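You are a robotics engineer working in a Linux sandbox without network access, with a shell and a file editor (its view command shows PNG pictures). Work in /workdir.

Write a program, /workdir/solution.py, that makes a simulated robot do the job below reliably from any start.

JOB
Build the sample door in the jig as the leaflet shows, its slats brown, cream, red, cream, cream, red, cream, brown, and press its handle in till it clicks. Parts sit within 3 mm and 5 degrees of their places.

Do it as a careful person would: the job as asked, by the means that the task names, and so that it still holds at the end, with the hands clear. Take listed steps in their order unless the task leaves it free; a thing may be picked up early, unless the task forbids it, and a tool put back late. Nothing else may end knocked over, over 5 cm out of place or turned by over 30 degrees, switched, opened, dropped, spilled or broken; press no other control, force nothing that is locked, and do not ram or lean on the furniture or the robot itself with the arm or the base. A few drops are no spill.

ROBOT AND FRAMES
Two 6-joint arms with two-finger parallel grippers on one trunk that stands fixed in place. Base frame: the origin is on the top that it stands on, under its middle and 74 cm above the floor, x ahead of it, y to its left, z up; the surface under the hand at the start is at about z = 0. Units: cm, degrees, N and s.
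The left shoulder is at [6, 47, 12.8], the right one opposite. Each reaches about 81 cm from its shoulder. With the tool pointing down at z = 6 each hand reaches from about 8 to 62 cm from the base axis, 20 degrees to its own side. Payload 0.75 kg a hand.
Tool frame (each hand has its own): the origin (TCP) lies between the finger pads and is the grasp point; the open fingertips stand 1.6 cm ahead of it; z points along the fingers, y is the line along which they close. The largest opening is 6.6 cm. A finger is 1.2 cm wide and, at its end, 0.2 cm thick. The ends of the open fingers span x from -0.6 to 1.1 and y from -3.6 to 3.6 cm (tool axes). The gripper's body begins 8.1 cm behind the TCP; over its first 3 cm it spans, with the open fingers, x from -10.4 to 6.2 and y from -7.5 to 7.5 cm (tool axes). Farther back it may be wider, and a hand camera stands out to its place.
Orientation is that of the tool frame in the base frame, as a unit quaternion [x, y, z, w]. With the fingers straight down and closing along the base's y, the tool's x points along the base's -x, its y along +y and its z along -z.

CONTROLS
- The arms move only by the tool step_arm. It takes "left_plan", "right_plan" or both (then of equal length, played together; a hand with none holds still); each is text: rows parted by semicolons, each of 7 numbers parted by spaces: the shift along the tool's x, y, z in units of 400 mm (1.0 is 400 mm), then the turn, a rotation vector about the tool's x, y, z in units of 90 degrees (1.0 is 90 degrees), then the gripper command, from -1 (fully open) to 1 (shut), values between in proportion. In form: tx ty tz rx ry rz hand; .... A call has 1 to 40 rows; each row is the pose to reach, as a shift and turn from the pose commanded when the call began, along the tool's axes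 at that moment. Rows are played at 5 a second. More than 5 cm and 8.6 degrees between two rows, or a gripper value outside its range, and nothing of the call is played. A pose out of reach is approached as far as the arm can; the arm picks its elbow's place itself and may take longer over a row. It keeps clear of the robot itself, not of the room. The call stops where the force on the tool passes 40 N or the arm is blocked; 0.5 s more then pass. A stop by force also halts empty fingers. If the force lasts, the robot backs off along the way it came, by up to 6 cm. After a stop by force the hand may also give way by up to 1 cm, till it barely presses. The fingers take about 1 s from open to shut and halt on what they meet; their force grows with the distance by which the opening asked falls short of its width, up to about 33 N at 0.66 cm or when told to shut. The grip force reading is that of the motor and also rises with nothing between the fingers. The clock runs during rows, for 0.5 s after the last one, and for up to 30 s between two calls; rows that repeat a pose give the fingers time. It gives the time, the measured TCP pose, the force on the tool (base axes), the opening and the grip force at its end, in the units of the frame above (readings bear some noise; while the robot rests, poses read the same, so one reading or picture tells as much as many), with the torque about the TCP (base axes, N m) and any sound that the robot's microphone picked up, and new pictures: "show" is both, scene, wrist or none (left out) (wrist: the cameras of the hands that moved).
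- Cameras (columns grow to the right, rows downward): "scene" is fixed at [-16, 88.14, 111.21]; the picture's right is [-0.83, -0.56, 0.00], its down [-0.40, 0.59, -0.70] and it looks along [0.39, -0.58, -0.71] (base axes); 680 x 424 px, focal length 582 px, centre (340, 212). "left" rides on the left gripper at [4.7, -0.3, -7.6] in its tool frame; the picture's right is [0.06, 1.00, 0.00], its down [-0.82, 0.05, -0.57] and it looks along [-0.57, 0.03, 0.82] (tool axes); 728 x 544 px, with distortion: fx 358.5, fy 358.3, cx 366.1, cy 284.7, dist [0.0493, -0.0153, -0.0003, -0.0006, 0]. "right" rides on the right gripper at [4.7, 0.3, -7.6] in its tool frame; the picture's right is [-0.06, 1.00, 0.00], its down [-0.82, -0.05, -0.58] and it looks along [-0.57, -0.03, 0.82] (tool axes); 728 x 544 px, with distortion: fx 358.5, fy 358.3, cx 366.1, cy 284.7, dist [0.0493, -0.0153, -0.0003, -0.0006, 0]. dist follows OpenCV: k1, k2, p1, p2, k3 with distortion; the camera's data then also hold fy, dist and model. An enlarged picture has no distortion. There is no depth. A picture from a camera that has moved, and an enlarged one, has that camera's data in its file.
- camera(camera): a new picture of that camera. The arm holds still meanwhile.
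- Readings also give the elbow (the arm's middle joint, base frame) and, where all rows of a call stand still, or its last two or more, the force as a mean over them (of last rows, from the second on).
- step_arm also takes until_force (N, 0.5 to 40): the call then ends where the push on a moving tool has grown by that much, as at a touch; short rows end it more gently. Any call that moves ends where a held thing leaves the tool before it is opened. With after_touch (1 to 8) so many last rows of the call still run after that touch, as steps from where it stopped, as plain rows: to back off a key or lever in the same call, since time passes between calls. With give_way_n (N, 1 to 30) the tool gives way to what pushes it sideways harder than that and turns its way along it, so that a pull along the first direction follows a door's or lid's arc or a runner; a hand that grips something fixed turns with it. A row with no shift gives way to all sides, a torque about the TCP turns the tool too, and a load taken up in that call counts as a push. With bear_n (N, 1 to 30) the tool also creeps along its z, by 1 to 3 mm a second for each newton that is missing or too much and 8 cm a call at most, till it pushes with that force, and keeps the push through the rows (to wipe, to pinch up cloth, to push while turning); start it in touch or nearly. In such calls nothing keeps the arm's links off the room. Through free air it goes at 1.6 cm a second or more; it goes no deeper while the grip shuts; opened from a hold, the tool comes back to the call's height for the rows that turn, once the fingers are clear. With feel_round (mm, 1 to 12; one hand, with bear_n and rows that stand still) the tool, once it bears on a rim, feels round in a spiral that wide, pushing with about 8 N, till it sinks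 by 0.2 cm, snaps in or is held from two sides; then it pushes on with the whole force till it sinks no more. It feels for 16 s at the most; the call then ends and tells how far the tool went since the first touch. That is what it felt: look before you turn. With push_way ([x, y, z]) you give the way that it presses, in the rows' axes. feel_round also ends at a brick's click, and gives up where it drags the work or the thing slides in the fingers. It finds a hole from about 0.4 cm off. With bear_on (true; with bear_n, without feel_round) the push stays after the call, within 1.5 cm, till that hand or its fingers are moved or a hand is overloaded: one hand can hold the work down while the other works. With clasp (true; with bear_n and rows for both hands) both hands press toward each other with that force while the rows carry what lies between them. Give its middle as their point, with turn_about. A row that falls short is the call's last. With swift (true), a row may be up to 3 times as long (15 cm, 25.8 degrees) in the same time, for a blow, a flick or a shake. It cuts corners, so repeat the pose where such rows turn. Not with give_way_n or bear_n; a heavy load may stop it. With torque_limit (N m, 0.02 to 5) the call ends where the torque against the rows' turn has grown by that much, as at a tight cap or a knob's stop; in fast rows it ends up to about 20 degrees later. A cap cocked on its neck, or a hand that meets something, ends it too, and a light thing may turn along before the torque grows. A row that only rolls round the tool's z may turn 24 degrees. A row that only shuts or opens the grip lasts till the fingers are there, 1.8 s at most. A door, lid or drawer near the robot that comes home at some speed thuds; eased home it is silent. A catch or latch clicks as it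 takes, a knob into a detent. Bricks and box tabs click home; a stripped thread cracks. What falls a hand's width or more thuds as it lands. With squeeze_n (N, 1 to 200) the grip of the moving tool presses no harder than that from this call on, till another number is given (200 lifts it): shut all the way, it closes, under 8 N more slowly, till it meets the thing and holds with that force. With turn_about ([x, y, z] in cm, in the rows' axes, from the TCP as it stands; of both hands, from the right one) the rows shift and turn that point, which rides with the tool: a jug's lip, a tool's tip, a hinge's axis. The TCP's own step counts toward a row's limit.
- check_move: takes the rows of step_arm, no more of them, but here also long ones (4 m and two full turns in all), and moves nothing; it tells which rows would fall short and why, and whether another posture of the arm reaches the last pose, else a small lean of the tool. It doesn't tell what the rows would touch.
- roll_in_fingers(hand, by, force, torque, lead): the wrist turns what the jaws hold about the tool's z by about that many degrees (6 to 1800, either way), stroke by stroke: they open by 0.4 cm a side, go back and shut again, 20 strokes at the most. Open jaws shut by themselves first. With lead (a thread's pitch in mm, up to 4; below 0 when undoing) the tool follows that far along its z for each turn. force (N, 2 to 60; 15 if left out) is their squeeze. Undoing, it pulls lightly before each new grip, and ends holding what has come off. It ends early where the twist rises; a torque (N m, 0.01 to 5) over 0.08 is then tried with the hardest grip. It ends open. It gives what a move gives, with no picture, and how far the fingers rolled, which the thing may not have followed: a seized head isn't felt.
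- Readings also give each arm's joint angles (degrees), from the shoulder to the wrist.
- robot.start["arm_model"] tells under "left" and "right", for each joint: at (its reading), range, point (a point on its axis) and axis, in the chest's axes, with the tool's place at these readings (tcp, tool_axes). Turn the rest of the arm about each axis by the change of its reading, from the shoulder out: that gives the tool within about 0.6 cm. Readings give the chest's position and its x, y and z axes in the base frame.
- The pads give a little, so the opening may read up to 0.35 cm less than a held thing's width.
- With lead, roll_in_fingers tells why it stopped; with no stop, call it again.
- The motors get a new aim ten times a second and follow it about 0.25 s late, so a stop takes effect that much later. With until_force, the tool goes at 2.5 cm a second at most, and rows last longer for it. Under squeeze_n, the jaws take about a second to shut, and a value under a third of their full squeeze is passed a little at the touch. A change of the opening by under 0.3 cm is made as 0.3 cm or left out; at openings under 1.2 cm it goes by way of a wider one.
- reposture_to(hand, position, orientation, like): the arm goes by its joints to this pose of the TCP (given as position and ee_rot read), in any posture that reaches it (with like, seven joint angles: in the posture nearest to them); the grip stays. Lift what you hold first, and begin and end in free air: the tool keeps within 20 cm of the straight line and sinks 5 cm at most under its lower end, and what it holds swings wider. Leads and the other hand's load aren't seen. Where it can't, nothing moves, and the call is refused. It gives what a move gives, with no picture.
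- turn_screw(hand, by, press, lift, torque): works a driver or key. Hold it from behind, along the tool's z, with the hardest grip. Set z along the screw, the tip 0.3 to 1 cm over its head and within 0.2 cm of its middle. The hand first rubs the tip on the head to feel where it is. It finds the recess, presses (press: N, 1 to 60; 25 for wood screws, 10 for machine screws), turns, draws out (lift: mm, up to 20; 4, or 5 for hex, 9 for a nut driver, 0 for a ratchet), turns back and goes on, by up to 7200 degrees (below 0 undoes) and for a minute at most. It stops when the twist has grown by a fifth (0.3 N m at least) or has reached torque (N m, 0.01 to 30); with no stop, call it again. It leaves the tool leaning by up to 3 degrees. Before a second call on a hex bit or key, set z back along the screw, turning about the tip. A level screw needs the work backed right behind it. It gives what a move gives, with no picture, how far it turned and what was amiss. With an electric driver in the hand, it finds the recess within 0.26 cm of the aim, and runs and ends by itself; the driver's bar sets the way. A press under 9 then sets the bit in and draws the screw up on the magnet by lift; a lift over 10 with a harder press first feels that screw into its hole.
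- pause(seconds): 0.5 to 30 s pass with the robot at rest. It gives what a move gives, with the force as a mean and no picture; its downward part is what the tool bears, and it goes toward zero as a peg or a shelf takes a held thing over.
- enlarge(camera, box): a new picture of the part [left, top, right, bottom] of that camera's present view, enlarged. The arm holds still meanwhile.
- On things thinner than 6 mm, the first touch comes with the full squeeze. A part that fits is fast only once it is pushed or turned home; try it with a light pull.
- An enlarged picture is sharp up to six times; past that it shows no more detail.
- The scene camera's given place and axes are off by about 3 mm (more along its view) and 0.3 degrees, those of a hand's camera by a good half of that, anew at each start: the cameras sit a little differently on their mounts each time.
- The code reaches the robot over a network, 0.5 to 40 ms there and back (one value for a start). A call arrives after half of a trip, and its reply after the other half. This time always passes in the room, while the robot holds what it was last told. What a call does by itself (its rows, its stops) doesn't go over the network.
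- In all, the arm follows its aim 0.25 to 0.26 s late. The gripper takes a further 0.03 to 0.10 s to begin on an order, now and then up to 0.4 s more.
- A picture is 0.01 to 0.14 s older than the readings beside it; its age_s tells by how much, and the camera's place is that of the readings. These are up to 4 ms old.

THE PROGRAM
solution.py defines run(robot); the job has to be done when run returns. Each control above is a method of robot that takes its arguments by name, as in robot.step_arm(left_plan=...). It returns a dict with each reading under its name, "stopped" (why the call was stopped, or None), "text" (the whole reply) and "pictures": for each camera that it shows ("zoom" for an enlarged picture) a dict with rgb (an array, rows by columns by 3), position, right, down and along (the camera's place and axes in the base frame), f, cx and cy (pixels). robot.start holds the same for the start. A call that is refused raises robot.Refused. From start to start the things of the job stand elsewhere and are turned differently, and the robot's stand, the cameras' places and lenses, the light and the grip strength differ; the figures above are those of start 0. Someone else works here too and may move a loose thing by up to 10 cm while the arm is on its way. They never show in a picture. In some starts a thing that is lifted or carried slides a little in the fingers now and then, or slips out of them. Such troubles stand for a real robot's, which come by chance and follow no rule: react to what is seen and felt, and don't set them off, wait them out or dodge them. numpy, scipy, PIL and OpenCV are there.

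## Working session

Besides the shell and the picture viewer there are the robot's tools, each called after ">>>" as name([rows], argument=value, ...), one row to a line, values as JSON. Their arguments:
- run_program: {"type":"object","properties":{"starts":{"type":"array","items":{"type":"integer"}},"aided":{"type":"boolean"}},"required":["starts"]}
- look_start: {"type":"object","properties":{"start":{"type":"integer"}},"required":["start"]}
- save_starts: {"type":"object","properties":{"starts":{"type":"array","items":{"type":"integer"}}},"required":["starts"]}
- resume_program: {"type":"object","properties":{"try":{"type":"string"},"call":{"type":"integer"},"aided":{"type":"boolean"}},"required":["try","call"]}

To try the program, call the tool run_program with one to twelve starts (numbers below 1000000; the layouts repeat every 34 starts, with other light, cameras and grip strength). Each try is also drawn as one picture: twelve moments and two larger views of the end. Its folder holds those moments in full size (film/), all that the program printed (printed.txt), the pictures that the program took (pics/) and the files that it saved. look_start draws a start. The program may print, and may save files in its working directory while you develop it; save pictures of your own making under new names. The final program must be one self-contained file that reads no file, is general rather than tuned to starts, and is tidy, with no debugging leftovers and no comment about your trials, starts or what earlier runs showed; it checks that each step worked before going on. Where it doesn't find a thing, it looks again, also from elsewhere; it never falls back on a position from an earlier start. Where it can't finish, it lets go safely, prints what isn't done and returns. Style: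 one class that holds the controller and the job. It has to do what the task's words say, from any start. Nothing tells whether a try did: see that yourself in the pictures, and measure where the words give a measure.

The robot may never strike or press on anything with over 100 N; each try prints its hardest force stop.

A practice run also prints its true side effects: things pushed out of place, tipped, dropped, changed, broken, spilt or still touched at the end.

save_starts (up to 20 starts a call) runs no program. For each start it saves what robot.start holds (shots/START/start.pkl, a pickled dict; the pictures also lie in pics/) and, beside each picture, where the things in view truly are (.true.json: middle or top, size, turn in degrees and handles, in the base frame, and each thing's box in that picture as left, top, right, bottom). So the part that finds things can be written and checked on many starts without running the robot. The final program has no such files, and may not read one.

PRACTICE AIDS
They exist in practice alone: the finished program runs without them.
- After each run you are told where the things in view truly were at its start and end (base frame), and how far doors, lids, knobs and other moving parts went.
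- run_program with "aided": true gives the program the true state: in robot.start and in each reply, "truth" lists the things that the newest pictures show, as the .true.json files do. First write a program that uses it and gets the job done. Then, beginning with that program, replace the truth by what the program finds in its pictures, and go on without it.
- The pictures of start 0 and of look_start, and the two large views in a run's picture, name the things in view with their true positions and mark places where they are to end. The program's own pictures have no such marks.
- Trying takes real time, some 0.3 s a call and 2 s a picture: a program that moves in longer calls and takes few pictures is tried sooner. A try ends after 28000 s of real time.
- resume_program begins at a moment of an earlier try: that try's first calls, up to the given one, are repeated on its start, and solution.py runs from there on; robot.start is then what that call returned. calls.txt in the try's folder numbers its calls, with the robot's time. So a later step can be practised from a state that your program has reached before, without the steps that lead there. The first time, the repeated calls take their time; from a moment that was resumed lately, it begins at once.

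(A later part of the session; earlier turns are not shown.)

```bash
cd /workdir; cat src/d_survey.py src/e_grasp.py
```

```text
    # ------------------------------------------------------------ finding things

    def look_from(self, hand, points, toward, distance, leeway=15.0, zoom=False, without=()):
        """Takes a hand's camera to where it sees the points and gives its view, or None where it can't get there."""
        joints = self.viewpoint(hand, points, toward, distance, leeway, without=without)
        if joints is None:
            return None
        if not self.arms[hand].held:
            self.arms[hand].opening = OPEN
        try:
            self.go(hand, joints)
        except Setback:
            return None
        return self.take_picture(hand, points if zoom else None)

    def find_jig(self):
        """Looks over the middle of the bench till the jig shows, then from many sides to learn how the arms truly stand."""
        for attempt in range(16):
            hand = HANDS[attempt % 2]
            middle = np.array([34, 4 * SIDE[hand], 0]) + self.random.normal(0, attempt, 3) * (0.7, 1.5, 0)
            view = self.look_from(hand, middle + corners(box(9, 20, 0)), (-0.45, 0.3 * SIDE[hand], 1), 40)
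            if view is None:
                continue
            prepare_search(view, [])
            for jig in sorted(search(view, "jig", np.eye(4), self.random), key=lambda jig: -jig.rank)[:3]:
                self.jig = jig
                if jig.score > 0.4 and jig.share > 0.6 and self.sight_jig(view):
                    break
                self.jig = None
            if self.jig:
                break
        else:
            raise Setback("the jig isn't to be seen")
        self.jig.pose = self.jig.pose @ turn("z", 180 * (self.jig.pose[1, 0] < 0))
        points = carry(self.jig.pose, corners(box(12, 2, POCKET_TOP))[1::2])
        sides = [(-0.3, 0.5, 1), (-1, 0.5, 1), (0.2, 1, 1), (-0.5, 1, 0.5), (-1, 0.2, 0.5)]
        for hand in (hand, OTHER[hand]):
            good = 0
            for side in 3 * sides:
                view = self.look_from(hand, points, np.multiply(side, (1, SIDE[hand], 1)), 25, without=[self.jig])
                good += bool(view and self.sight_jig(view))
                if good == len(sides):
                    break
            if good < 3:
                raise Setback(f"the {hand} camera can't make out the jig")
        self.jig.pose = shoulder_of(hand) @ pose_of(self.arm_errors(hand)[0]) @ inverse(self.shoulder(hand)) @ self.jig.pose
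        self.errors[:3] = 0

    def find_leaflet(self):
        """Finds the leaflet, which stands within the arms' reach, and with it the wall behind."""
        for attempt in range(8):
            hand = HANDS[attempt % 4 == 3]
            middle = np.array([self.jig.pose[0, 3] + 18, 28 * SIDE[hand] + self.random.normal(0, 3 * attempt), 6])
            view = self.look_from(hand, middle + corners(box(4, 24, 6)), (-1, 0.1 * SIDE[hand], 0.9), 48)
            if view is None:
                continue
            prepare_search(view, [self.jig])
            for leaflet in sorted(search(view, "leaflet", RESTS["leaflet"][0], self.random), key=lambda s: -s.rank)[:4]:
                standing = freedom([leaflet], shift(*leaflet.pose[:3, 3]), [0.5, 1, 0, 0, 1, 2])
                fit_edges([view], [leaflet], [], [self.camera_freedom(view), standing])
                if leaflet.score > 0.35 and leaflet.share > 0.45 and leaflet.found > 0.5 and leaflet.pose[0, 1] > 0:
                    self.fixtures["leaflet"] = leaflet
                    return

    def missing(self):
        """The kinds and stuffs of the parts that are neither built in, nor held, nor known on the bench."""
        held = [arm.held for arm in self.arms.values() if arm.held]
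        return Counter(STEPS) - Counter((part.kind, part.stuff) for part in self.built + self.loose + held)

    def notice(self, view):
        """Brings what is known of the bench up to date with a view; once parts have been disturbed, they may lie on any side."""
        prepare_search(view, [thing for thing in self.things() if not among(thing, self.loose)])
        kinds = {kind for kind, _ in STEPS[len(self.built):]} | ({"stand"} - set(self.fixtures))
        sightings, kept = [sighting for kind in sorted(kinds) for rest in RESTS[kind][:1 + self.disturbed]
                           for sighting in search(view, kind, rest, self.random)], []
        for sighting in sorted(sightings, key=lambda sighting: -sighting.rank):
            if sighting.score > 0.5 and sighting.share > (0.35 if self.disturbed else 0.45) and covered(view, sighting, kept) < 0.3:
                kept.append(sighting)
        for part in self.loose:
            place = shift(*part.pose[:2, 3], 0) @ turn("z", np.degrees(np.arctan2(*part.pose[1::-1, 0])))
            again = polish(view, part.kind, inverse(place) @ part.pose, place[None], self.random)[0]
            if again.share > 0.75 and covered(view, part, [other for other in self.loose if other is not part]) < 0.2:
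                part.rank = min(part.rank, again.rank + 0.2)
        self.loose = [part for part in self.loose if part.rank > 0.75]
        for sighting in kept:
            rivals = [part for part in self.loose if max(covered(view, sighting, [part]), covered(view, part, [sighting])) > 0.4]
            if sighting.kind == "stand":
                if sighting.rank > 1:
                    self.fixtures["stand"] = sighting
            elif sighting.rank > max([0.75] + [part.rank for part in rivals]):
                self.loose = [part for part in self.loose if not among(part, rivals)] + [sighting]
        near = length(BENCH - view.pose[:3, 3]) < 55
        self.unseen *= 1 - 0.85 * cv2.blur((look_up(view, BENCH)[1] & near).astype(float), (3, 3)) ** 2

    def search_bench(self, done, looks):
        """Looks where the bench has been seen least, till done() holds; tells whether it does."""
        for _ in range(looks):
            if done():
                break
            open_bench = gap_to(solids(self.room(self.loose)[1:]), BENCH[:, :, None] + (0, 0, 1), np.zeros(1)) > 0.5
            wanted = cv2.GaussianBlur(self.unseen * open_bench, (0, 0), 2.5) * open_bench
            spot = BENCH[np.unravel_index(wanted.argmax(), wanted.shape)]
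            hand = HANDS[int(spot[1] + self.random.normal(0, 4) < 0)]
            hand = OTHER[hand] if self.arms[hand].held else hand
            patch = length(BENCH - spot) < 13
            toward = unit(np.array([20, 25 * SIDE[hand], 70]) - spot)
            view = self.look_from(hand, BENCH[patch & open_bench][::2], toward, 35, without=self.loose)
            self.unseen[patch] *= 0.6
            if view:
                self.sight_jig(view)
                view.pose = self.camera_pose(hand, view.read)
                self.notice(view)
        return done()

    def inspect(self, part):
        """Looks at a part from its side, which also shows whether a groove lies there."""
        spot, points = part.pose[:3, 3], carry(part.pose, corners(part.shape.bounds))
        part.inspected, hand = True, HANDS[int(spot[1] < 0)]
        side = unit(np.cross(part.pose[:3, 0], [0, 0, 1]))
        side *= np.sign(side @ (shoulder_of(hand)[:3, 3] - spot))
        for hand, sign in itertools.product((hand, OTHER[hand]), (1, -1)):
            view = self.look_from(hand, points, sign * side + (0, 0, 1.1), 28, 10, without=[part])
            if view is None:
                continue
            known, part.rank = list(self.loose), 0.76
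            self.notice(view)
            fresh = [other for other in self.loose if not among(other, known) and length(other.pose[:3, 3] - spot) < 9]
            slant = abs(unit(view.pose[:3, 3] - spot) @ side)
            for other in fresh:
                same = (other.kind, other.stuff) == (part.kind, part.stuff)
                other.inspected = (same or other.share > 0.7) and (other.kind != "stile" or slant > 0.35)
            if not among(part, self.loose):
                break
        if not any(length(other.pose[:3, 3] - spot) < 9 and other.kind == part.kind for other in self.loose):
            self.forget(part, spot, 9)

    def survey(self):
        self.find_jig()
        self.find_leaflet()
        self.search_bench(lambda: not self.missing() and "stand" in self.fixtures, 24)
        self.surveyed = True

    # ------------------------------------------------------------ choosing grasps

    def seat_route(self, part, place):
        """Poses that the part passes on its way down to where it is let go, from where it hovers."""
        rise = {"stile": 7.5, "handle": 3.0}.get(part.kind, DOOR_TOP + 2 + part.shape.half[2] - place[2, 3])
        rest = 0 if part.kind in ("stile", "handle") else 1.2
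        return shift(0, 0, np.linspace(rise, rest, 2 + int((rise - rest) / 0.7))) @ place

    def retreat(self, part, tools):
        """Two poses by which the hand leaves a seated part; from a bar it goes square to the door, which keeps it level."""
        if part.kind in ("stile", "handle"):
            return [tools @ shift(0, 0, -3), tools @ shift(0, 0, -8)]
        normal = self.jig.pose[:3, 1]
        free = shift(*np.multiply.outer(normal, -3.5 * np.sign(tools[..., :3, 2] @ normal))) @ tools
        return [free, shift(0, 0, 1.8) @ free @ shift(0, 0, -4.5)]

    def seatings(self, hand, part, place, grasps):
        """For the grasps with which this hand can seat the part: cost, grasp and the place as the part is then turned."""
        poses, margins, found = np.array([grasp.pose for grasp in grasps]), np.array([grasp.margin for grasp in grasps]), []
        for flip in part.shape.flips:
            route = self.seat_route(part, place @ flip)
            tools = route[:, None] @ poses
            joints = self.solve(hand, tools)
            room = slack(joints).min(0)
            local = (inverse(self.jig.pose) @ tools[0])[:, :3]
            fits = ((room > 3 + 3 * margins) & (abs(np.diff(joints, axis=0)).max((0, 2)) < 7 - margins)
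                    & (local[:, 2, 2] < 0.35 - 0.1 * margins))
            if part.kind not in ("stile", "handle"):
                fits &= abs(local[:, 2, 1]) > 0.9
            for k in np.nonzero(fits)[0]:
                grasp = grasps[k]
                off = abs((route[-1] @ grasp.pose)[2, 3] - 11) / 2.5 if part.kind == "stile" else abs(grasp.spot) / 1.5
                found.append(Record(cost=off + abs(grasp.lean) / 40 + 20 / room[k], hand=hand, grasp=grasp,
                                    place=place @ flip, route=route, joints=joints[:, k]))
        return sorted(found, key=lambda seating: seating.cost)

    def rows_clear(self, part, seating):
        """Checks a seating against the room; the lowest bars are let go where the hand would come too near the bench."""
        hand, grasp, margin = seating.hand, seating.grasp, 0.3 * seating.grasp.margin
        meter = self.gap_meter(hand, self.room([part]), grasp.width)
        clear = meter(seating.joints) > 0.1 + margin / 2
        if clear[0]:
            leaving = self.solve(hand, np.array(self.retreat(part, seating.route @ grasp.pose)))
            clear &= self.gap_meter(hand, self.room([part] + self.built), grasp.width)(seating.joints) > 0.6 + margin
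        count = np.argmin(np.r_[clear, False])
        while count and (meter(leaving[:, count - 1]).min() < 0.35 + margin or slack(leaving[:, count - 1]).min() < 5 * margin - 1):
            count -= 1
        if count == 0:
            return False
        height = seating.route[count - 1, 2, 3]
        fall = height - seating.route[-1, 2, 3]
        seating.route, seating.joints, seating.cost = seating.route[:count], seating.joints[:count], seating.cost + fall / 1.5
        balanced = abs(grasp.spot) < (0.7 if part.kind == "rail" else 1.6)
        return fall < 0.1 or (part.kind not in ("stile", "handle") and height < 13 and balanced)

    def good_seatings(self, hand, part, place, grasps, count=12):
        options = (seating for seating in self.seatings(hand, part, place, grasps) if self.rows_clear(part, seating))
        return sorted(itertools.islice(options, count), key=lambda seating: seating.cost) if grasps else []

    def pickings(self, hand, part, twists=TWISTS[0], pairs=None):
        """The grasps with which this hand can take the part from the bench, best first.

        With a twist, the hand leans across the part or stands askew to it, and the part turns to suit the closing fingers.
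        """
        options = [(grasp, *twist) for grasp in grasps_for(part.kind) for twist in twists
                   if (part.pose @ turn("x", 90 * grasp.side))[2, 2] > 0.8]
        if not options:
            return []
        (grasps, rolls, skews), pairs = map(np.array, zip(*options)), pairs or self.room([part])[1:]
        axes = grasps[0].middle @ turn("x", 90 * grasps[0].side) @ shift([grasp.spot for grasp in grasps], 0, 0)
        twisted = axes @ turn("z", skews) @ turn("x", rolls) @ inverse(axes)
        rises = shift(0, 0, 0.5 * (grasps[0].width + 1.1) * abs(np.sin(np.radians(rolls))))
        tools = rises @ part.pose @ twisted @ np.array([grasp.pose for grasp in grasps])
        back = np.array([0, 1.5, 4, 9])[:, None]
        joints = self.solve(hand, np.concatenate([tools @ shift(0, 0, -back), [shift(0, 0, 7) @ tools]]))
        room, found, body = slack(joints).min(0), [], spheres_in(part.shape.bounds[None])
        meter, packed = cache(lambda opening: self.gap_meter(hand, pairs, opening)), solids(pairs)
        high = (carry(tools, HAND_CORNERS)[..., 2].min(1) > 1.2) & (carry(tools, corners(finger_boxes(0)[0]))[..., 2].min(1) > -0.15)
        for k in np.nonzero(high & (room > 3) & (abs(np.diff(joints[:4], axis=0)).max((0, 2)) < 30))[0]:
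            grasp = grasps[k]
            if skews[k] and gap_to(packed, carry(between(part.pose, part.pose @ twisted[k], (0.5, 1)), body[:, :3]), body[:, 3]).min() < 0:
                continue
            openings = [OPEN] if skews[k] else grasp.width + np.array([1.1] if rolls[k] else [1.1, grasp.spare])
            gap, opening = max(((min(meter(opening)(joints[:, k]).min(), 0.8), opening) for opening in openings),
                               key=lambda option: option[0] + 0.2 * option[1])
            if gap > 0.1:
                cost = (abs(grasp.lean) / 25 + (abs(rolls[k]) + abs(skews[k])) / 8 + 15 / room[k] + 0.5 / gap
                        + length((joints[3, k] - PARKED[hand]) * JOINT_WEIGHT) / 150
                        + sum(5 / (1 + (length(step_of(inverse(failed) @ tools[k]) / (1, 1, 1, 8, 8, 8)) / 3) ** 2)
                              for failed in self.failed_grasps))
                found.append(Record(cost=cost, hand=hand, grasp=grasp, opening=opening, joints=joints[:, k],
                                    tool=tools[k], twisted=twisted[k], rise=rises[k]))
        return sorted(found, key=lambda picking: picking.cost)

    def hands_fit(self, first, second):
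        """Whether two grasps leave room for each other as the second closes in and the first draws back."""
        spheres = np.vstack([ARM_SPHERES[2], finger_spheres(second.width + second.spare)])
        packed = solids([(first.pose, np.concatenate([HAND_BOXES, finger_boxes(first.width + 0.6 * first.spare)]))])
        poses = np.concatenate([second.pose @ shift(0, 0, -np.array([0, 2, 4.])),
                                first.pose @ shift(0, 0, np.array([2, 4.])) @ inverse(first.pose) @ second.pose])
        return gap_to(packed, carry(poses, spheres[:, :3]), spheres[:, 3]).min()

    def meeting(self, giver, part, first, second, onward):
        """Where in the air the part can pass between two grasps: the joints of both arms, the taker's drawn back."""
        taker, count = OTHER[giver], 6000
        poses = shift(*self.random.uniform((12, -28, 10), (42, 28, 32), (count, 3)).T)
        poses[:, :3, :3] = Rotation.random(count, random_state=self.random).as_matrix()
        back = shift(0, 0, -np.array([0, 3.5, 7]))[:, None]
        give, take = self.solve(giver, poses @ first.pose @ back), self.solve(taker, poses @ second.pose @ back)
        room = np.minimum(slack(give).min(0), slack(take).min(0))
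        smooth = np.maximum(abs(give[0] - give[2]), abs(take[0] - take[2])).max(1) < 35
        cost = (length((give[0] - self.joints(giver)) * JOINT_WEIGHT) + length((take[0] - onward) * JOINT_WEIGHT)
                + 300 / np.maximum(room, 1) + 2 * poses[:, 2, 3])
        held = Record(grasp=inverse(first.pose), shape=part.shape)
        giver_gaps = self.gap_meter(giver, self.room([part]), first.width + 0.6 * first.spare, held)
        taker_gaps = self.gap_meter(taker, self.room([part]), second.width + second.spare)
        chosen = np.nonzero((room > 6) & smooth)[0]
        for k in chosen[np.argsort(cost[chosen])][:150]:
            if giver_gaps(give[:, k]).min() > 3 and taker_gaps(take[:, k]).min() > 3:
                links = self.arm_boxes(giver, give[0, k])[:2]
                if self.gap_meter(taker, links)(take[:, k]).min() > 3:
                    return Record(give=give[0, k], take=take[2, k], pose=poses[k])
        return None

    def plan_handover(self, giver, part, first, place):
        """The other hand's grasp and the meeting for the best of its seatings that can be reached, or None."""
        taker = OTHER[giver]
        seatings = (seating for seating in self.seatings(taker, part, place, grasps_for(part.kind))
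                    if self.hands_fit(first, seating.grasp) > 0.6 + 0.3 * first.margin and self.rows_clear(part, seating))
        for seating in sorted(itertools.islice(seatings, 10), key=lambda seating: seating.cost):
            meeting = self.meeting(giver, part, first, seating.grasp, seating.joints[0])
            if meeting:
                return seating.grasp, meeting
        return None

    def plan_relay(self, giver, part, first, place):
        """As plan_handover, where the other hand is only to hold the part while the giver takes a new grasp."""
        onward = self.good_seatings(giver, part, place, grasps_for(part.kind))
        grasps = (grasp for grasp in sorted(grasps_for(part.kind), key=lambda grasp: abs(grasp.lean) + 5 * abs(grasp.spot))
                  if self.hands_fit(first, grasp) > 0.9 and any(self.hands_fit(grasp, s.grasp) > 1.2 for s in onward))
        for grasp in itertools.islice(grasps, 8):
            meeting = self.meeting(giver, part, first, grasp, PARKED[OTHER[giver]])
            if meeting:
                return grasp, meeting
        return None

    def plan_pick(self, part, place, twists):
        """The best grasp for taking the part: one that can seat it, or one from which the other hand can take it."""
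        options = []
        for hand in HANDS:
            pickings = self.pickings(hand, part, twists)
            if not pickings:
                continue
            for seating in self.good_seatings(hand, part, place, [picking.grasp for picking in pickings], 8):
                picking = next(picking for picking in pickings if picking.grasp is seating.grasp)
                options.append((picking.cost + seating.cost, picking, True))
            onward = self.good_seatings(OTHER[hand], part, place, grasps_for(part.kind), 40)
            for picking in pickings[:60]:
                seating = next((s for s in onward if self.hands_fit(picking.grasp, s.grasp) > 0.9), None)
                if seating:
                    options.append((picking.cost + seating.cost + 3 + abs(picking.grasp.spot) / 4, picking, False))
        for _, picking, direct in sorted(options, key=lambda option: option[0])[:12]:
            if direct or self.plan_handover(picking.hand, part, picking.grasp, place):
                return picking
        return None

    def any_picking(self, part, pairs=None, choices=TWISTS):
        """The best grasp for only moving a part, or None."""
        for twists in choices:
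            pickings = [picking for hand in HANDS for picking in self.pickings(hand, part, twists, pairs)]
            if pickings:
                return min(pickings, key=lambda picking: picking.cost + abs(picking.grasp.spot) / 3)
        return None
```

```bash
cd /workdir; cat src/f_take.py
```

```text
    # ------------------------------------------------------------ taking a part

    def holder(self):
        return next((hand for hand in HANDS if self.arms[hand].held), None)

    def holds(self, hand, grasp):
        return -0.45 < self.width(hand) - grasp.width < 0.45

    def forget(self, part, spot, spread):
        """Gives a part up as lost, to be looked for around this spot first."""
        self.loose = [other for other in self.loose if other is not part]
        self.unseen = 0.04 + np.exp(-0.5 * (length(BENCH[..., :2] - spot[:2]) / spread) ** 2)
        self.disturbed, self.surveyed = True, False

    def sight_loose(self, hand, part, leeway):
        """Looks at a part on the bench and puts it where this arm finds it. False if it isn't there."""
        view = self.take_picture(hand, carry(part.pose, corners(part.shape.bounds + [[-2], [2]])))
        others, fits = [other for other in self.things() if other is not part], []
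        for tilt in (0.2, 4.0):
            free, seen = self.camera_freedom(view), Record(shape=part.shape, pose=part.pose)
            lying = freedom([seen], shift(*part.pose[:3, 3]), [leeway, leeway, 0.1 * tilt, tilt, tilt, 6 * leeway])
            fit_edges([view], [seen], others, [free, lying])
            pose = self.camera_pose(hand, view.read) @ inverse(view.pose) @ seen.pose
            fits.append((seen.found * (seen.shown >= 12) - 0.03 * tilt, tilt, pose))
            if fits[-1][0] > 0.85:
                break
        found, _, pose = max(fits)
        if found > 0.55:
            part.pose = pose
        return found > 0.55

    def pick(self, part, picking):
        hand, grasp, arm = picking.hand, picking.grasp, self.arms[picking.hand]
        arm.opening = OPEN
        self.failed_grasps.append(picking.tool)
        self.go(hand, picking.joints[3], picking.joints)
        for back, leeway in ((2.5, 0.6), (0, 0.15)):
            if not self.sight_loose(hand, part, leeway):
                self.forget(part, part.pose[:3, 3], 9)
                raise Setback(f"the {part.kind} isn't where it was")
            tool, arm.opening = picking.rise @ part.pose @ picking.twisted @ grasp.pose, picking.opening
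            if self.gap_meter(hand, self.room([part])[1:], picking.opening)(self.solve(hand, tool)) < -0.1:
                raise Setback(f"the fingers have no room at the {part.kind}")
            aim = tool @ shift(0, 0, -back)
            if not self.glide(hand, [aim @ shift(0, 0, -2), aim], 1.5 if back else 0.7):
                raise Setback(f"the {hand} hand was stopped at the {part.kind}")
            if self.settle(hand, aim, 0.13, 4 if back else 2) > 0.55 and not back:
                part.inspected, part.rank = False, 0.8
                raise Setback(f"the {hand} hand doesn't get to the {part.kind}")
        self.grip(hand, 0)
        if not self.holds(hand, grasp):
            self.grip(hand, picking.opening)
            self.forget(part, part.pose[:3, 3], 9)
            raise Setback(f"the {hand} hand has missed the {part.kind}")
        self.loose, self.failed_grasps = [other for other in self.loose if other is not part], self.failed_grasps[:-1]
        self.note_hold(hand, part, grasp, part.pose @ picking.twisted)
        self.glide(hand, [shift(0, 0, 1.5) @ tool, shift(0, 0, 7) @ tool], 1.2)
        self.check_hold(hand)

    def note_hold(self, hand, part, hold, pose):
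        """Notes that a hand has shut on a part that was at this pose; the pads bring it square and into their middle.

        part.in_hand is how it lies in the hand; part.grasp also takes in what the arm's model is off by just now.
        """
        off = step_of(inverse(self.tool(hand)) @ pose @ hold.pose)
        part.grasp = part.in_hand = pose_of(off * (1, 0, 1, 0, 1, 0)) @ inverse(hold.pose)
        part.hold, self.arms[hand].held = hold, part

    def check_hold(self, hand):
        part = self.arms[hand].held
        if self.width(hand) < part.hold.width - 0.45:
            raise Setback(f"the {part.kind} has slipped out of the {hand} hand")

    def take(self, kind, stuff, place):
        """Picks up a part of this kind and stuff or, where the fingers can't get at one, a part that is in their way."""
        def matches():
            return sorted((part for part in self.loose if (part.kind, part.stuff) == (kind, stuff)), key=lambda p: -p.rank)

        if not self.search_bench(matches, 16):
            raise Setback(f"no {stuff} {kind} is to be seen")
        for twists, part in itertools.product(TWISTS[:3], matches()):
            if not part.inspected and (kind == "stile" or part.rank < 1.1):
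                return self.inspect(part)
            picking = self.plan_pick(part, place, twists)
            if picking:
                return self.pick(part, picking)
        for part in matches():
            near = sorted(self.loose, key=lambda other: length(other.pose[:3, 3] - part.pose[:3, 3]))
            for other in near[:5]:
                picking = self.any_picking(part, self.room([part, other])[1:]) and self.any_picking(other)
                if picking:
                    return self.pick(other, picking)
        for part in matches():
            part.inspected, part.rank = False, 0.8
        raise Setback(f"there is no grasp for the {stuff} {kind}")

    def make_room(self):
        """Picks up a part that the door would later put out of reach; False if there is none."""
        pairs = self.room(self.loose)[1:] + [(self.jig.pose, DOOR_HULL)]
        for part in self.loose:
            if part.kind != "stile" and not self.any_picking(part, pairs, TWISTS[:1]):
                if not part.inspected and part.rank < 1.1:
                    self.inspect(part)
                    return True
                picking = self.any_picking(part)
                if picking:
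                    self.pick(part, picking)
                    return True
        return False

    def sight_held(self, hand, leeway, view=None, bodies=(), freedoms=()):
        """Fits the part in this hand in the hand's own view, and with other bodies in a view from the other hand.

        The part may have slid or pivoted between the pads. This gives its pose, or None if it isn't made out.
        """
        self.check_hold(hand)
        part, own = self.arms[hand].held, self.take_picture(hand)
        tool = self.camera_pose(hand, own.read) @ inverse(self.mount(hand))
        pads, views = shift(0.6, 0, 0.8), [own] if view is None else [own, view]
        others = [other for other in self.things() if not among(other, bodies)]
        starts, fits = [body.pose for body in bodies], []
        slips = [(2, 0), (-2, 0), (4, 0), (-4, 0)] + [(0, side * pivot) for pivot in (12, 24, 36, 48) for side in (1, -1)]
        for number, (slide, pivot) in enumerate([(0, 0), (0, 0)] + slips):
            seen = Record(shape=part.shape, pose=tool @ pads @ turn("y", pivot) @ inverse(pads) @ part.in_hand @ shift(slide, 0, 0))
            for body, pose in zip(bodies, starts):
                body.pose = pose
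            spread = np.r_[0.4, 0, 0.3, 0, 4, 0] * (1.8 if number else leeway) + (0, 0.05, 0, 1.2, 0, 0.6)
            cameras = [self.camera_freedom(own, [seen])] + [self.camera_freedom(other) for other in views[1:]]
            fit_edges(views, [seen, *bodies], others, [freedom([seen], tool @ pads, spread), *cameras, *freedoms])
            merit = (seen.found * seen.shown + 1) / (seen.shown + 2) - 0.04 * min(number, 2.5)
            fits.append(Record(merit=merit, pose=seen.pose, poses=[thing.pose for thing in (*views, *bodies)]))
            if max(fit.merit for fit in fits) > (0.8 if number else 0.85):
                break
        best = max(fits, key=lambda fit: fit.merit)
        made_out = best.merit > (0.72 if view is None else 0.64)
        for thing, pose in zip((*views, *bodies), best.poses) if made_out else zip(bodies, starts):
            thing.pose = pose
        if not made_out:
            return None
        part.in_hand = self.mount(hand) @ inverse(own.pose) @ best.pose
        part.grasp = part.in_hand if view is None else inverse(tool) @ best.pose
        return best.pose

    def hand_over(self, giver, grasp, meeting):
        taker, part = OTHER[giver], self.arms[giver].held
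        planned = part.in_hand
        self.go(giver, meeting.give)
        self.sight_held(giver, 1.0)
        far, angle = apart(planned, part.in_hand)
        if far > 1 or angle > 8:
            return
        self.arms[taker].opening = OPEN
        self.go(taker, meeting.take)
        for back, leeway in ((3.0, 1.0), (0, 0.4)):
            view = self.take_picture(taker)
            pose = self.sight_held(giver, leeway, view)
            if pose is None:
                raise Setback(f"the {part.kind} isn't made out in the {giver} hand")
            pose = self.camera_pose(taker, view.read) @ inverse(view.pose) @ pose
            if self.hands_fit(self.true_grasp(part), grasp) < 0.25:
                raise Setback(f"the {part.kind} has slid too far to be handed over like this")
            aim, self.arms[taker].opening = pose @ grasp.pose @ shift(0, 0, -back), grasp.width + grasp.spare
            if not self.glide(taker, [aim @ shift(0, 0, -1.5), aim], 1.2):
                raise Setback(f"the {taker} hand was stopped at the {part.kind}")
        if self.settle(taker, aim, 0.18, 8) > 0.45:
            raise Setback(f"the {taker} hand doesn't get to the {part.kind}")
        self.check_hold(giver)
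        self.grip(taker, 0)
        if not self.holds(taker, grasp):
            self.grip(taker, grasp.width + grasp.spare)
            raise Setback(f"the {taker} hand has missed the {part.kind}")
        opening, self.arms[giver].held = part.hold.width + 0.6 * part.hold.spare, None
        self.note_hold(taker, part, grasp, pose)
        self.grip(giver, opening)
        self.glide(giver, [self.tool(giver) @ shift(0, 0, -7)])
        self.arms[giver].opening = OPEN

    def true_grasp(self, part):
        """The grasp as the part now lies in the hand; its spot is where the fingertips reach farthest over the part."""
        pose, axes = inverse(part.in_hand), part.hold.middle @ turn("x", 90 * part.hold.side)
        tips = carry(inverse(axes) @ pose, [(0.1, 0, 1.6), (1.1, 0, 1.6)])
        spot = np.interp(tips[0, 2] - tips[1, 2], (-0.2, 0.2), tips[:, 0])
        return Record(**{**vars(part.hold), "pose": pose, "spot": spot, "margin": 0})

    def put_down(self, hand):
        """Lays the held part on a free spot of the bench, well within reach and away from the jig."""
        arm, count = self.arms[hand], 4000
        part = arm.held
        height = 0.67 if part.kind == "handle" and part.hold.side % 2 else part.shape.half[2 - part.hold.side % 2]
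        x, y, heading = self.random.uniform((14, -44, 0), (48, 44, 360), (count, 3)).T
        poses = shift(x, y, height + 0.1) @ turn("z", heading) @ turn("x", -90 * part.hold.side)
        joints = self.solve(hand, shift(0, 0, np.array([0, 7]))[:, None] @ poses @ inverse(part.in_hand))
        chosen = np.nonzero(slack(joints).min(0) > 6)[0][:800]
        if not len(chosen):
            raise Setback(f"the {part.kind} can't be laid down as it is held")
        gaps = self.gap_meter(hand, self.room()[1:], part.hold.width + 2, part)(joints[0, chosen])
        from_jig = gap_to(solids([(self.jig.pose, JIG_HULL)]), poses[chosen, None, :3, 3], np.zeros(1), 14)
        reach = length(poses[chosen, :2, 3] - shoulder_of(hand)[:2, 3])
        merit = 2 * np.minimum(gaps, 3) + from_jig / 4 - abs(reach - 36) / 10 + self.random.uniform(0, 1, len(chosen))
        if gaps[merit.argmax()] < 0.5:
            raise Setback(f"there is no free spot for the {part.kind}")
        best = chosen[merit.argmax()]
        self.go(hand, joints[1, best], joints[:, best])
        self.sight_held(hand, 1.0)
        tool = poses[best] @ inverse(part.in_hand)
        if not self.glide(hand, [tool], 0.8) or self.tool(hand)[2, 3] > tool[2, 3] + 0.6:
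            self.glide(hand, [shift(0, 0, 7) @ tool])
            raise Setback(f"something lies where the {part.kind} was to be laid down")
        self.grip(hand, part.hold.width + 0.7 * part.hold.spare)
        part.pose, part.rank, part.inspected, arm.held = shift(0, 0, -0.1) @ poses[best], 1.2, True, None
        self.loose.append(part)
        self.glide(hand, [self.tool(hand) @ shift(0, 0, -7)])
```

```bash
cd /workdir; cat src/g_seat.py
```

```text
    # ------------------------------------------------------------ seating a part

    def place_for(self, step):
        kind = STEPS[step][0]
        if kind == "stile":
            return self.jig.pose @ turn("z", 180 * step) @ shift(POCKET_MIDDLE, 0, POCKET_FLOOR + 12) @ turn("y", -90)
        below = DECK + sum(2 * SHAPES[kind].half[2] for kind, _ in STEPS[2:step])
        return self.jig.pose @ shift(0, 0, below + (HANDLE_RISE if kind == "handle" else SHAPES[kind].half[2]))

    def door_axes(self, position):
        return frame(position, self.jig.pose[:3, :3].T)

    def door_play(self, scale=1.0):
        """Puts the stiles and the upper bars in their places for a fit; gives them, the jig and the play they have."""
        parts, freedoms = self.built[:2] + self.built[2:][-2:], []
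        for part in parts:
            part.pose = part.place
            if part.kind == "stile":
                about, play = (*part.place[:2, 3], POCKET_FLOOR), [0.03, 0.04, 0.05, 0.4 * scale, 0.4 * scale, 1]
            else:
                about, play = part.place[:3, 3], [0.1 * scale, 0.12 * scale, 0.03, 1, 0.1, 0.5]
            freedoms.append(freedom([part], self.door_axes(about), play))
        return [self.jig, *parts], freedoms

    def mouth(self, part, place):
        """The frame in the middle of the opening that takes a part, as it was last seen."""
        if part.kind == "stile":
            return frame((*place[:2, 3], POCKET_TOP), [-place[:3, 2], np.cross(place[:3, 2], [0, 0, 1]), [0, 0, 1]])
        if part.kind == "handle":
            middle, along = carry(self.built[-1].pose, [(0, 0, 1.5)])[0], self.built[-1].pose[:3, 0]
        else:
            ends = [carry(stile.pose, [(12 * np.sign(stile.pose[2, 0]), 0, 1.2)])[0] for stile in self.built[:2]]
            middle, along = np.mean(ends, 0), ends[0] - ends[1]
        along = unit(along * (1, 1, 0)) * np.sign(along @ self.jig.pose[:3, 0])
        return frame(middle, [along, np.cross([0, 0, 1], along), [0, 0, 1]])

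    def watch(self, part, seating, points):
        """Brings the held part over its place, and the other hand to where its camera sees these points."""
        hand, watcher = seating.hand, OTHER[seating.hand]
        side, rows = np.array([0, SIDE[watcher], 0]), [0, len(seating.joints) // 2, -1]
        toward, distance = 0.7 * side + (0, 0, 0.75), 26
        if part.kind == "stile":
            toward, distance = side + (0, 0, 0.8), 24
        elif part.kind == "handle":
            toward, distance = 0.7 * side + (-0.35, 0, 0.6), 20
        avoid = [pair for joints in seating.joints[rows] for pair in self.arm_boxes(hand, joints, seating.grasp.width)]
        swept = [(pose, part.shape.bounds) for pose in seating.route[rows]]
        joints = self.viewpoint(watcher, points, toward, distance, avoid=avoid, glass=swept, without=self.built + [self.jig])
        if joints is None:
            raise Setback(f"there is no view of the {part.kind}'s place")
        self.arms[watcher].opening = OPEN
        with suppress(Setback):
            self.go(watcher, joints)
        self.go(hand, self.solve(hand, seating.route[0] @ inverse(part.grasp)))
        if abs(self.joints(watcher) - joints).max() > 4:
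            self.go(watcher, joints)

    def sight_at_door(self, hand, points, leeway):
        pose = self.sight_held(hand, leeway, self.take_picture(OTHER[hand], points), *self.door_play())
        if pose is None:
            raise Setback(f"the {self.arms[hand].held.kind} isn't made out over the door")
        return pose

    def carry_through(self, hand, poses, pace=0.25):
        """Takes the held part through these poses; False if the arm was stopped."""
        return self.glide(hand, np.array(poses) @ inverse(self.arms[hand].held.grasp), pace)

    def thread(self, part, seating):
        """Works the held part into its opening and sees that it is in.

        The fits are closer than the arms can aim. So the part comes in tilted, one corner first: that corner slides
        over the rim till it drops in and is caught by the far wall, which then guides the rest.
        """
        hand, way = seating.hand, ENTRIES.get(part.kind, ENTRIES["rail"])
        mouth = self.mouth(part, seating.place)
        upright = frame((0, 0, 0), (inverse(mouth) @ seating.place)[:3, :3].round().T)
        foot = shift(0, 0, abs(upright[2, :3]) @ -part.shape.bounds[0]) @ upright
        points = carry(mouth, way.sights)
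        self.watch(part, seating, points)
        window = carry(mouth, corners(way.window))

        def poses(keys):
            along, across, up, pitch, roll = np.array(keys, float).T
            return (self.mouth(part, seating.place) @ shift(along, across, up) @ shift(*way.corner, 0) @ turn("y", pitch)
                    @ turn("x", -roll) @ shift(*-np.array(way.corner), 0) @ foot)

        for attempt in range(4):
            self.sight_at_door(hand, window, 1.0)
            hover = poses([way.keys[0]])[0]
            self.carry_through(hand, [shift(0, 0, 0.8) @ hover, hover], 0.7)
            self.settle(hand, hover @ inverse(part.grasp))
            self.sight_at_door(hand, window, 0.3)
            self.carry_through(hand, poses(np.array(way.keys[1:]) * (1, 1 + 0.25 * attempt, 1, 1, 1)))
            pose = inverse(self.mouth(part, seating.place)) @ self.sight_at_door(hand, window, 0.6)
            ends = carry(pose @ inverse(foot), [(way.corner[0], 0, 0), (-way.corner[0], 0, 0)])
            if ends[:, 2].max() < -way.depth and abs(ends[:, 1]).max() < 0.3:
                return
            self.glide(hand, [shift(0, 0, 1.6 - way.keys[-1][2]) @ self.tool(hand)], 0.5)
        raise Setback(f"the {part.kind} doesn't go in")

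    def seat(self, part, seating):
        """Threads the held part in, lets it down and lets go of it.

        The lowest rail has to slide the last bit by itself and jams if it tilts, so the fingers leave it briskly and
        with hardly any play.
        """
        hand, arm = seating.hand, self.arms[seating.hand]
        self.clicked, lowest = False, len(self.built) == 2
        self.thread(part, seating)
        if part.kind == "stile":
            foot = self.mouth(part, seating.place) @ shift(0, 0, POCKET_FLOOR - POCKET_TOP)
            self.carry_through(hand, [foot @ shift(out, 0, up) @ turn("y", -lean) @ inverse(foot) @ seating.place
                                      for out, up, lean in ((0.25, 3.2, 3), (0.25, 1.2, 3), (0.05, 0.6, 1), (0, 0, 0))], 0.4)
        elif part.kind != "handle":
            self.carry_through(hand, seating.route[-1:], 0.8)
        self.grip(hand, part.hold.width + (0.06 if lowest else 1.6 if part.kind == "stile" else 0.6))
        part.pose = part.place = seating.place
        part.hand, arm.held = hand, None
        self.built.append(part)
        free, away = self.retreat(part, self.tool(hand))
        self.glide(hand, [free], 3.6 if lowest else 0.9)
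        arm.opening = OPEN
        self.glide(hand, [free, away])

    def sight_built(self, view, guesses):
        """Finds the newest part of the door in a view; gives how far its two ends stand over their places, or None."""
        part, fits = self.built.pop(), []
        for guess in guesses:
            bodies, freedoms = self.door_play()
            seen = Record(shape=part.shape, pose=guess)
            play = [0.06, 0.15, 0.5, 0.5, 0.5, 1] if part.kind == "stile" else [0.05, 0.13, 0.5, 1.5, 2.5, 0.6]
            free = freedom([seen], self.door_axes(guess[:3, 3]), play)
            others = [other for other in self.things() if not among(other, bodies)]
            fit_edges([view], [seen, *bodies], others, [free, self.camera_freedom(view), *freedoms])
            ends = carry(seen.pose, part.shape.bounds * (1, 0, 0)) - carry(part.place, part.shape.bounds * (1, 0, 0))
            if seen.shown >= 10 and seen.found > 0.72 and ends[:, 2].min() > -0.4:
                fits.append(Record(merit=seen.found - 0.05 * (ends[:, 2].max() > 0.3), pose=seen.pose, camera=view.pose,
                                   heights=ends[:, 2]))
                if fits[-1].merit > 0.85:
                    break
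        self.door_play()
        self.built.append(part)
        if not fits:
            return None
        best = max(fits, key=lambda fit: fit.merit)
        part.pose, view.pose = best.pose, best.camera
        return best.heights

    def hangs(self, part):
        """The poses in which a part may have come to rest on its way down, lowest first."""
        about = self.door_axes(part.place[:3, 3])
        if part.kind in ("stile", "handle"):
            return [shift(0, 0, rise) @ part.place for rise in np.arange(0, 6 if part.kind == "stile" else 1, 0.9)]
        return [shift(0, 0, rise + abs(tilt) / 7.2) @ about @ turn("y", tilt) @ inverse(about) @ part.place
                for rise in np.arange(0, DOOR_TOP + 2.5 - about[2, 3], 1.3) for tilt in (0, 8, -8, 16, -16)]

    def press(self, part, point, travel):
        """Presses down on a point of a built part with shut fingers, till it clicks or stands firm."""
        across, along, twist = np.array(list(itertools.product(range(-80, 81, 10), range(-60, 61, 10), range(0, 360, 90)))).T
        tools = (self.door_axes(point) @ turn("x", across) @ turn("y", along) @ turn("x", 180) @ turn("z", twist)
                 @ shift(-0.6, 0, -1.6))
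        force = 33 if part.kind == "handle" else 18
        heights, options = shift(0, 0, np.array([3.5, 1, -travel, -travel - 2.5]))[:, None], []
        for hand in HANDS:
            joints = self.solve(hand, heights @ tools)
            room = slack(joints).min(0)
            cost = abs(across) / 12 + abs(along) / 25 + 40 / np.maximum(room, 1) + (twist % 180 == 0)
            chosen = np.nonzero((room > 5) & (abs(np.diff(joints, axis=0)).max((0, 2)) < 20))[0]
            gaps = self.gap_meter(hand, self.room([part]), 0)
            options += itertools.islice(((cost[k], hand, k, joints[:3, k]) for k in chosen[np.argsort(cost[chosen])]
                                         if gaps(joints[:3, k]).min() > 0.4), 1)
        if not options:
            raise Setback(f"no hand gets at the {part.kind} to press it")
        _, hand, k, joints = min(options)
        self.arms[hand].opening = OPEN
        self.go(hand, joints[0], joints)
        view, tool = self.take_picture(hand), inverse(part.pose) @ tools[k]
        seen = self.sight_built(view, [part.pose]) is not None
        tool = self.camera_pose(hand, view.read) @ inverse(view.pose) @ part.pose @ tool if seen else tools[k]
        self.grip(hand, 0)
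        self.glide(hand, [shift(0, 0, 0.8) @ tool], 0.8)
        self.settle(hand, shift(0, 0, 0.8) @ tool)
        resting, self.clicked = self.reading[hand + "_force"][2], False
        for down in np.arange(0, travel + 7, 0.5):
            went = self.glide(hand, [shift(0, 0, -down) @ tool], 0.25)
            push, sunk = abs(self.reading[hand + "_force"][2] - resting), tool[2, 3] - self.tool(hand)[2, 3]
            self.trace("press", down, push, sunk, self.clicked)
            if self.clicked or not went or push > force or sunk > travel + 1.2:
                break
        self.glide(hand, [shift(0, 0, 3.5) @ tool], 0.8)

    def confirm(self):
        """Sees that the newest part sits in its place, and presses it down where it stands high or has to click."""
        part = self.built[-1]
        hand, presses, misses = part.hand, 0, 0
        heights = self.sight_built(self.take_picture(hand), [part.place])
        if heights is not None and heights.max() > 0.22 and part.kind != "handle":
            heights = None
        while presses < 5:
            if heights is not None:
                if heights.max() < (0.35 if presses else 0.22) and (self.clicked or part.kind != "handle"):
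                    part.pose, self.confirmed = part.place, len(self.built)
                    return
                top = part.pose[:3, 3] + (0, 0, abs(part.place[2, :3]) @ part.shape.half)
                if part.kind not in ("stile", "handle"):
                    top += part.pose[:3, 0] * np.clip(10 * (heights[1] - heights[0]), -4.5, 4.5)
                self.press(part, top, max(top[2] - part.place[2, 3] - abs(part.place[2, :3]) @ part.shape.half, 0))
                presses += 1
            points = carry(part.pose, corners(part.shape.bounds + [[-1], [1]]))
            view = self.look_from(hand, points, (-1, 0.5 * SIDE[hand], 0.6), 26, without=self.built + [self.jig])
            heights = view and self.sight_built(view, self.hangs(part))
            if heights is None:
                hand, misses = OTHER[hand], misses + 1
            if misses >= 4:
                self.forget(self.built.pop(), part.place[:3, 3], 14)
                raise Setback(f"the {part.kind} isn't in the door")
        raise Stuck(f"the {part.kind} doesn't go home")

    def sight_leans(self, views):
        """Fits the door and its jig in these views; gives how far each stile's top is off its place, in the jig's axes."""
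        bodies, freedoms = self.door_play(2.5)
        others = [other for other in self.things() if not among(other, bodies)]
        if views:
            fit_edges(views, bodies, others, [*map(self.camera_freedom, views), *freedoms])
        if not views or self.jig.shown < 40 or min(body.found for body in bodies[:3]) < 0.6:
            raise Setback("the door isn't made out in its jig")
        offs = [(stile.pose - stile.place) @ (11 * stile.place[2, 0], 0, 0, 1) for stile in self.built[:2]]
        return (np.array(offs) @ self.jig.pose)[:, :2]

    def straighten(self, number, lean):
        """Takes a leaning stile by its top and sets it upright, which takes the bars along."""
        stile, hand, opening = self.built[number], HANDS[number], 4.0
        tools = np.array([stile.place @ grasp.pose for grasp in grasps_for("stile")
                          if grasp.side == 2 and grasp.spot * stile.place[2, 0] > 7])
        joints = self.solve(hand, tools @ shift(0, 0, -np.array([7, 3, 0]))[:, None])
        gaps = self.gap_meter(hand, self.room([stile]), opening)(joints).reshape(3, -1).min(0)
        merit = np.minimum(slack(joints).min(0), 20) + 10 * tools[:, 2, 0] - 100 * (gaps < 0.5)
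        if merit.max() < 12:
            raise Setback("no hand gets at the leaning stile")
        self.go(hand, joints[0, merit.argmax()], joints[:, merit.argmax()])
        views = [self.take_picture(hand), self.take_picture(OTHER[hand])]
        self.sight_leans(views)
        tool = self.camera_pose(hand, views[0].read) @ inverse(views[0].pose) @ tools[merit.argmax()]
        self.arms[hand].opening = opening
        try:
            if not self.glide(hand, [tool @ shift(0, 0, -4), tool], 0.9) or self.settle(hand, tool) > 0.4:
                raise Setback(f"the {hand} hand doesn't get to the leaning stile")
            self.grip(hand, 0)
            across = self.sight_leans([self.take_picture(eye) for eye in HANDS])[number, 1]
            self.trace("straighten", lean, across, self.tool(hand)[:3, 3])
            self.settle(hand, shift(*self.jig.pose[:3, :2] @ (-0.9 * lean[0], -0.9 * across)) @ self.tool(hand), 0.05)
            self.trace("moved", self.tool(hand)[:3, 3])
        finally:
            self.grip(hand, opening)
            self.glide(hand, [tool @ shift(0, 0, -7)])

    def square(self):
        """Measures how upright the stiles stand, since the jig leaves them and the bars some play, and sets them right."""
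        points = carry(self.jig.pose, corners(box(12, 2, (3, DOOR_TOP))))
        for attempt in range(6):
            try:
                views = [self.look_from(hand, points, (-1, 0.7 * SIDE[hand], 0.7), 33, without=self.built + [self.jig])
                         for hand in HANDS]
                leans = self.sight_leans([view for view in views if view])
                self.trace("leans", leans.ravel())
                worst = length(leans).argmax()
                if length(leans[worst]) < 0.16 + 0.01 * attempt:
                    print(f"The tops of the stiles are within {10 * length(leans[worst]):.1f} mm of their places.")
                    return
                self.straighten(worst, leans[worst])
            except Setback as trouble:
                print(f"Squaring the door: {trouble}.")
        raise Stuck("the door isn't seen to stand upright")

    # ------------------------------------------------------------ the job

    def advance(self):
        """Does the next thing that the next part needs: picking it up, handing it over, seating it or checking it."""
        step, hand = len(self.built), self.holder()
        if self.confirmed < step:
            return self.confirm()
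        place = self.place_for(step)
        if hand is None and not self.surveyed:
            self.search_bench(lambda: not self.missing(), 10)
            self.surveyed = True
        if hand is None:
            return self.make_room() or self.take(*STEPS[step], place)
        part = self.arms[hand].held
        self.sight_held(hand, 1.0)
        if (part.kind, part.stuff) != STEPS[step]:
            return self.put_down(hand)
        grasp = self.true_grasp(part)
        seatings = self.good_seatings(hand, part, place, [grasp])
        if seatings:
            return self.seat(part, seatings[0])
        plan = self.plan_handover(hand, part, grasp, place) or self.plan_relay(hand, part, grasp, place)
        return self.hand_over(hand, *plan) if plan else self.put_down(hand)

    def withdraw(self, hand):
        """Backs a hand out of a tight spot by the straight line that leaves it the most room."""
        arm, tool = self.arms[hand], self.tool(hand)
        gaps = self.gap_meter(hand, self.room() + self.other_arm(hand), held=arm.held)
        if gaps(self.joints(hand))[0] > 2:
            return
        up, back, options = np.array([0, 0, 1.0]), -tool[:3, 2], []
        for way in [up] if arm.held else [back, unit(back + up)]:
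            for far in (2, 4, 6):
                joints = self.solve(hand, shift(*np.outer(way, np.linspace(0.5, far, 8))) @ tool)
                if slack(joints).min() > 0:
                    options.append((np.minimum(gaps(joints), 2.5).sum() + (way is back), shift(*way * far) @ tool))
        if options:
            if arm.adrift:
                self.anchor(hand)
            self.glide(hand, [max(options, key=lambda option: option[0])[1]], 0.8)

    def recover(self):
        """After a setback: notes a part that has left the hand, and gets both hands into free air."""
        hand = self.holder()
        if hand:
            self.grip(hand, 0)
            part = self.arms[hand].held
            if self.width(hand) < part.hold.width - 0.45:
                self.arms[hand].held = None
                self.forget(part, self.tool(hand)[:3, 3], 14)
        for hand in sorted(HANDS, key=lambda hand: self.arms[hand].held is not None):
            self.withdraw(hand)

    def finish(self):
        """Lays down what is still held and takes both hands away from the door."""
        for hand in HANDS:
            with suppress(Setback):
                self.withdraw(hand)
                if self.arms[hand].held:
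                    self.put_down(hand)
            with suppress(Setback):
                self.go(hand, PARKED[hand])

    def build(self):
        tries = Counter()
        try:
            self.survey()
            while self.confirmed < len(STEPS):
                tries[self.confirmed] += 1
                if tries[self.confirmed] > 45:
                    raise Stuck(f"the {STEPS[self.confirmed][0]} can't be brought into its place")
                try:
                    self.advance()
                except Setback as trouble:
                    print(f"Part {self.confirmed + 1}: {trouble}.")
                    tries[self.confirmed] += 2
                    with suppress(Setback):
                        self.recover()
            print("The door is built and its handle has clicked in.")
            self.square()
        except (Setback, Stuck) as trouble:
            left = ", ".join(f"{stuff} {kind}" for kind, stuff in STEPS[self.confirmed:])
            print(f"Not done: {trouble}." + (f" Not in place: {left}." if left else ""))
        self.finish()

    def trace(self, *args):
        pass


def run(robot):
    DoorBuilder(robot).build()
```

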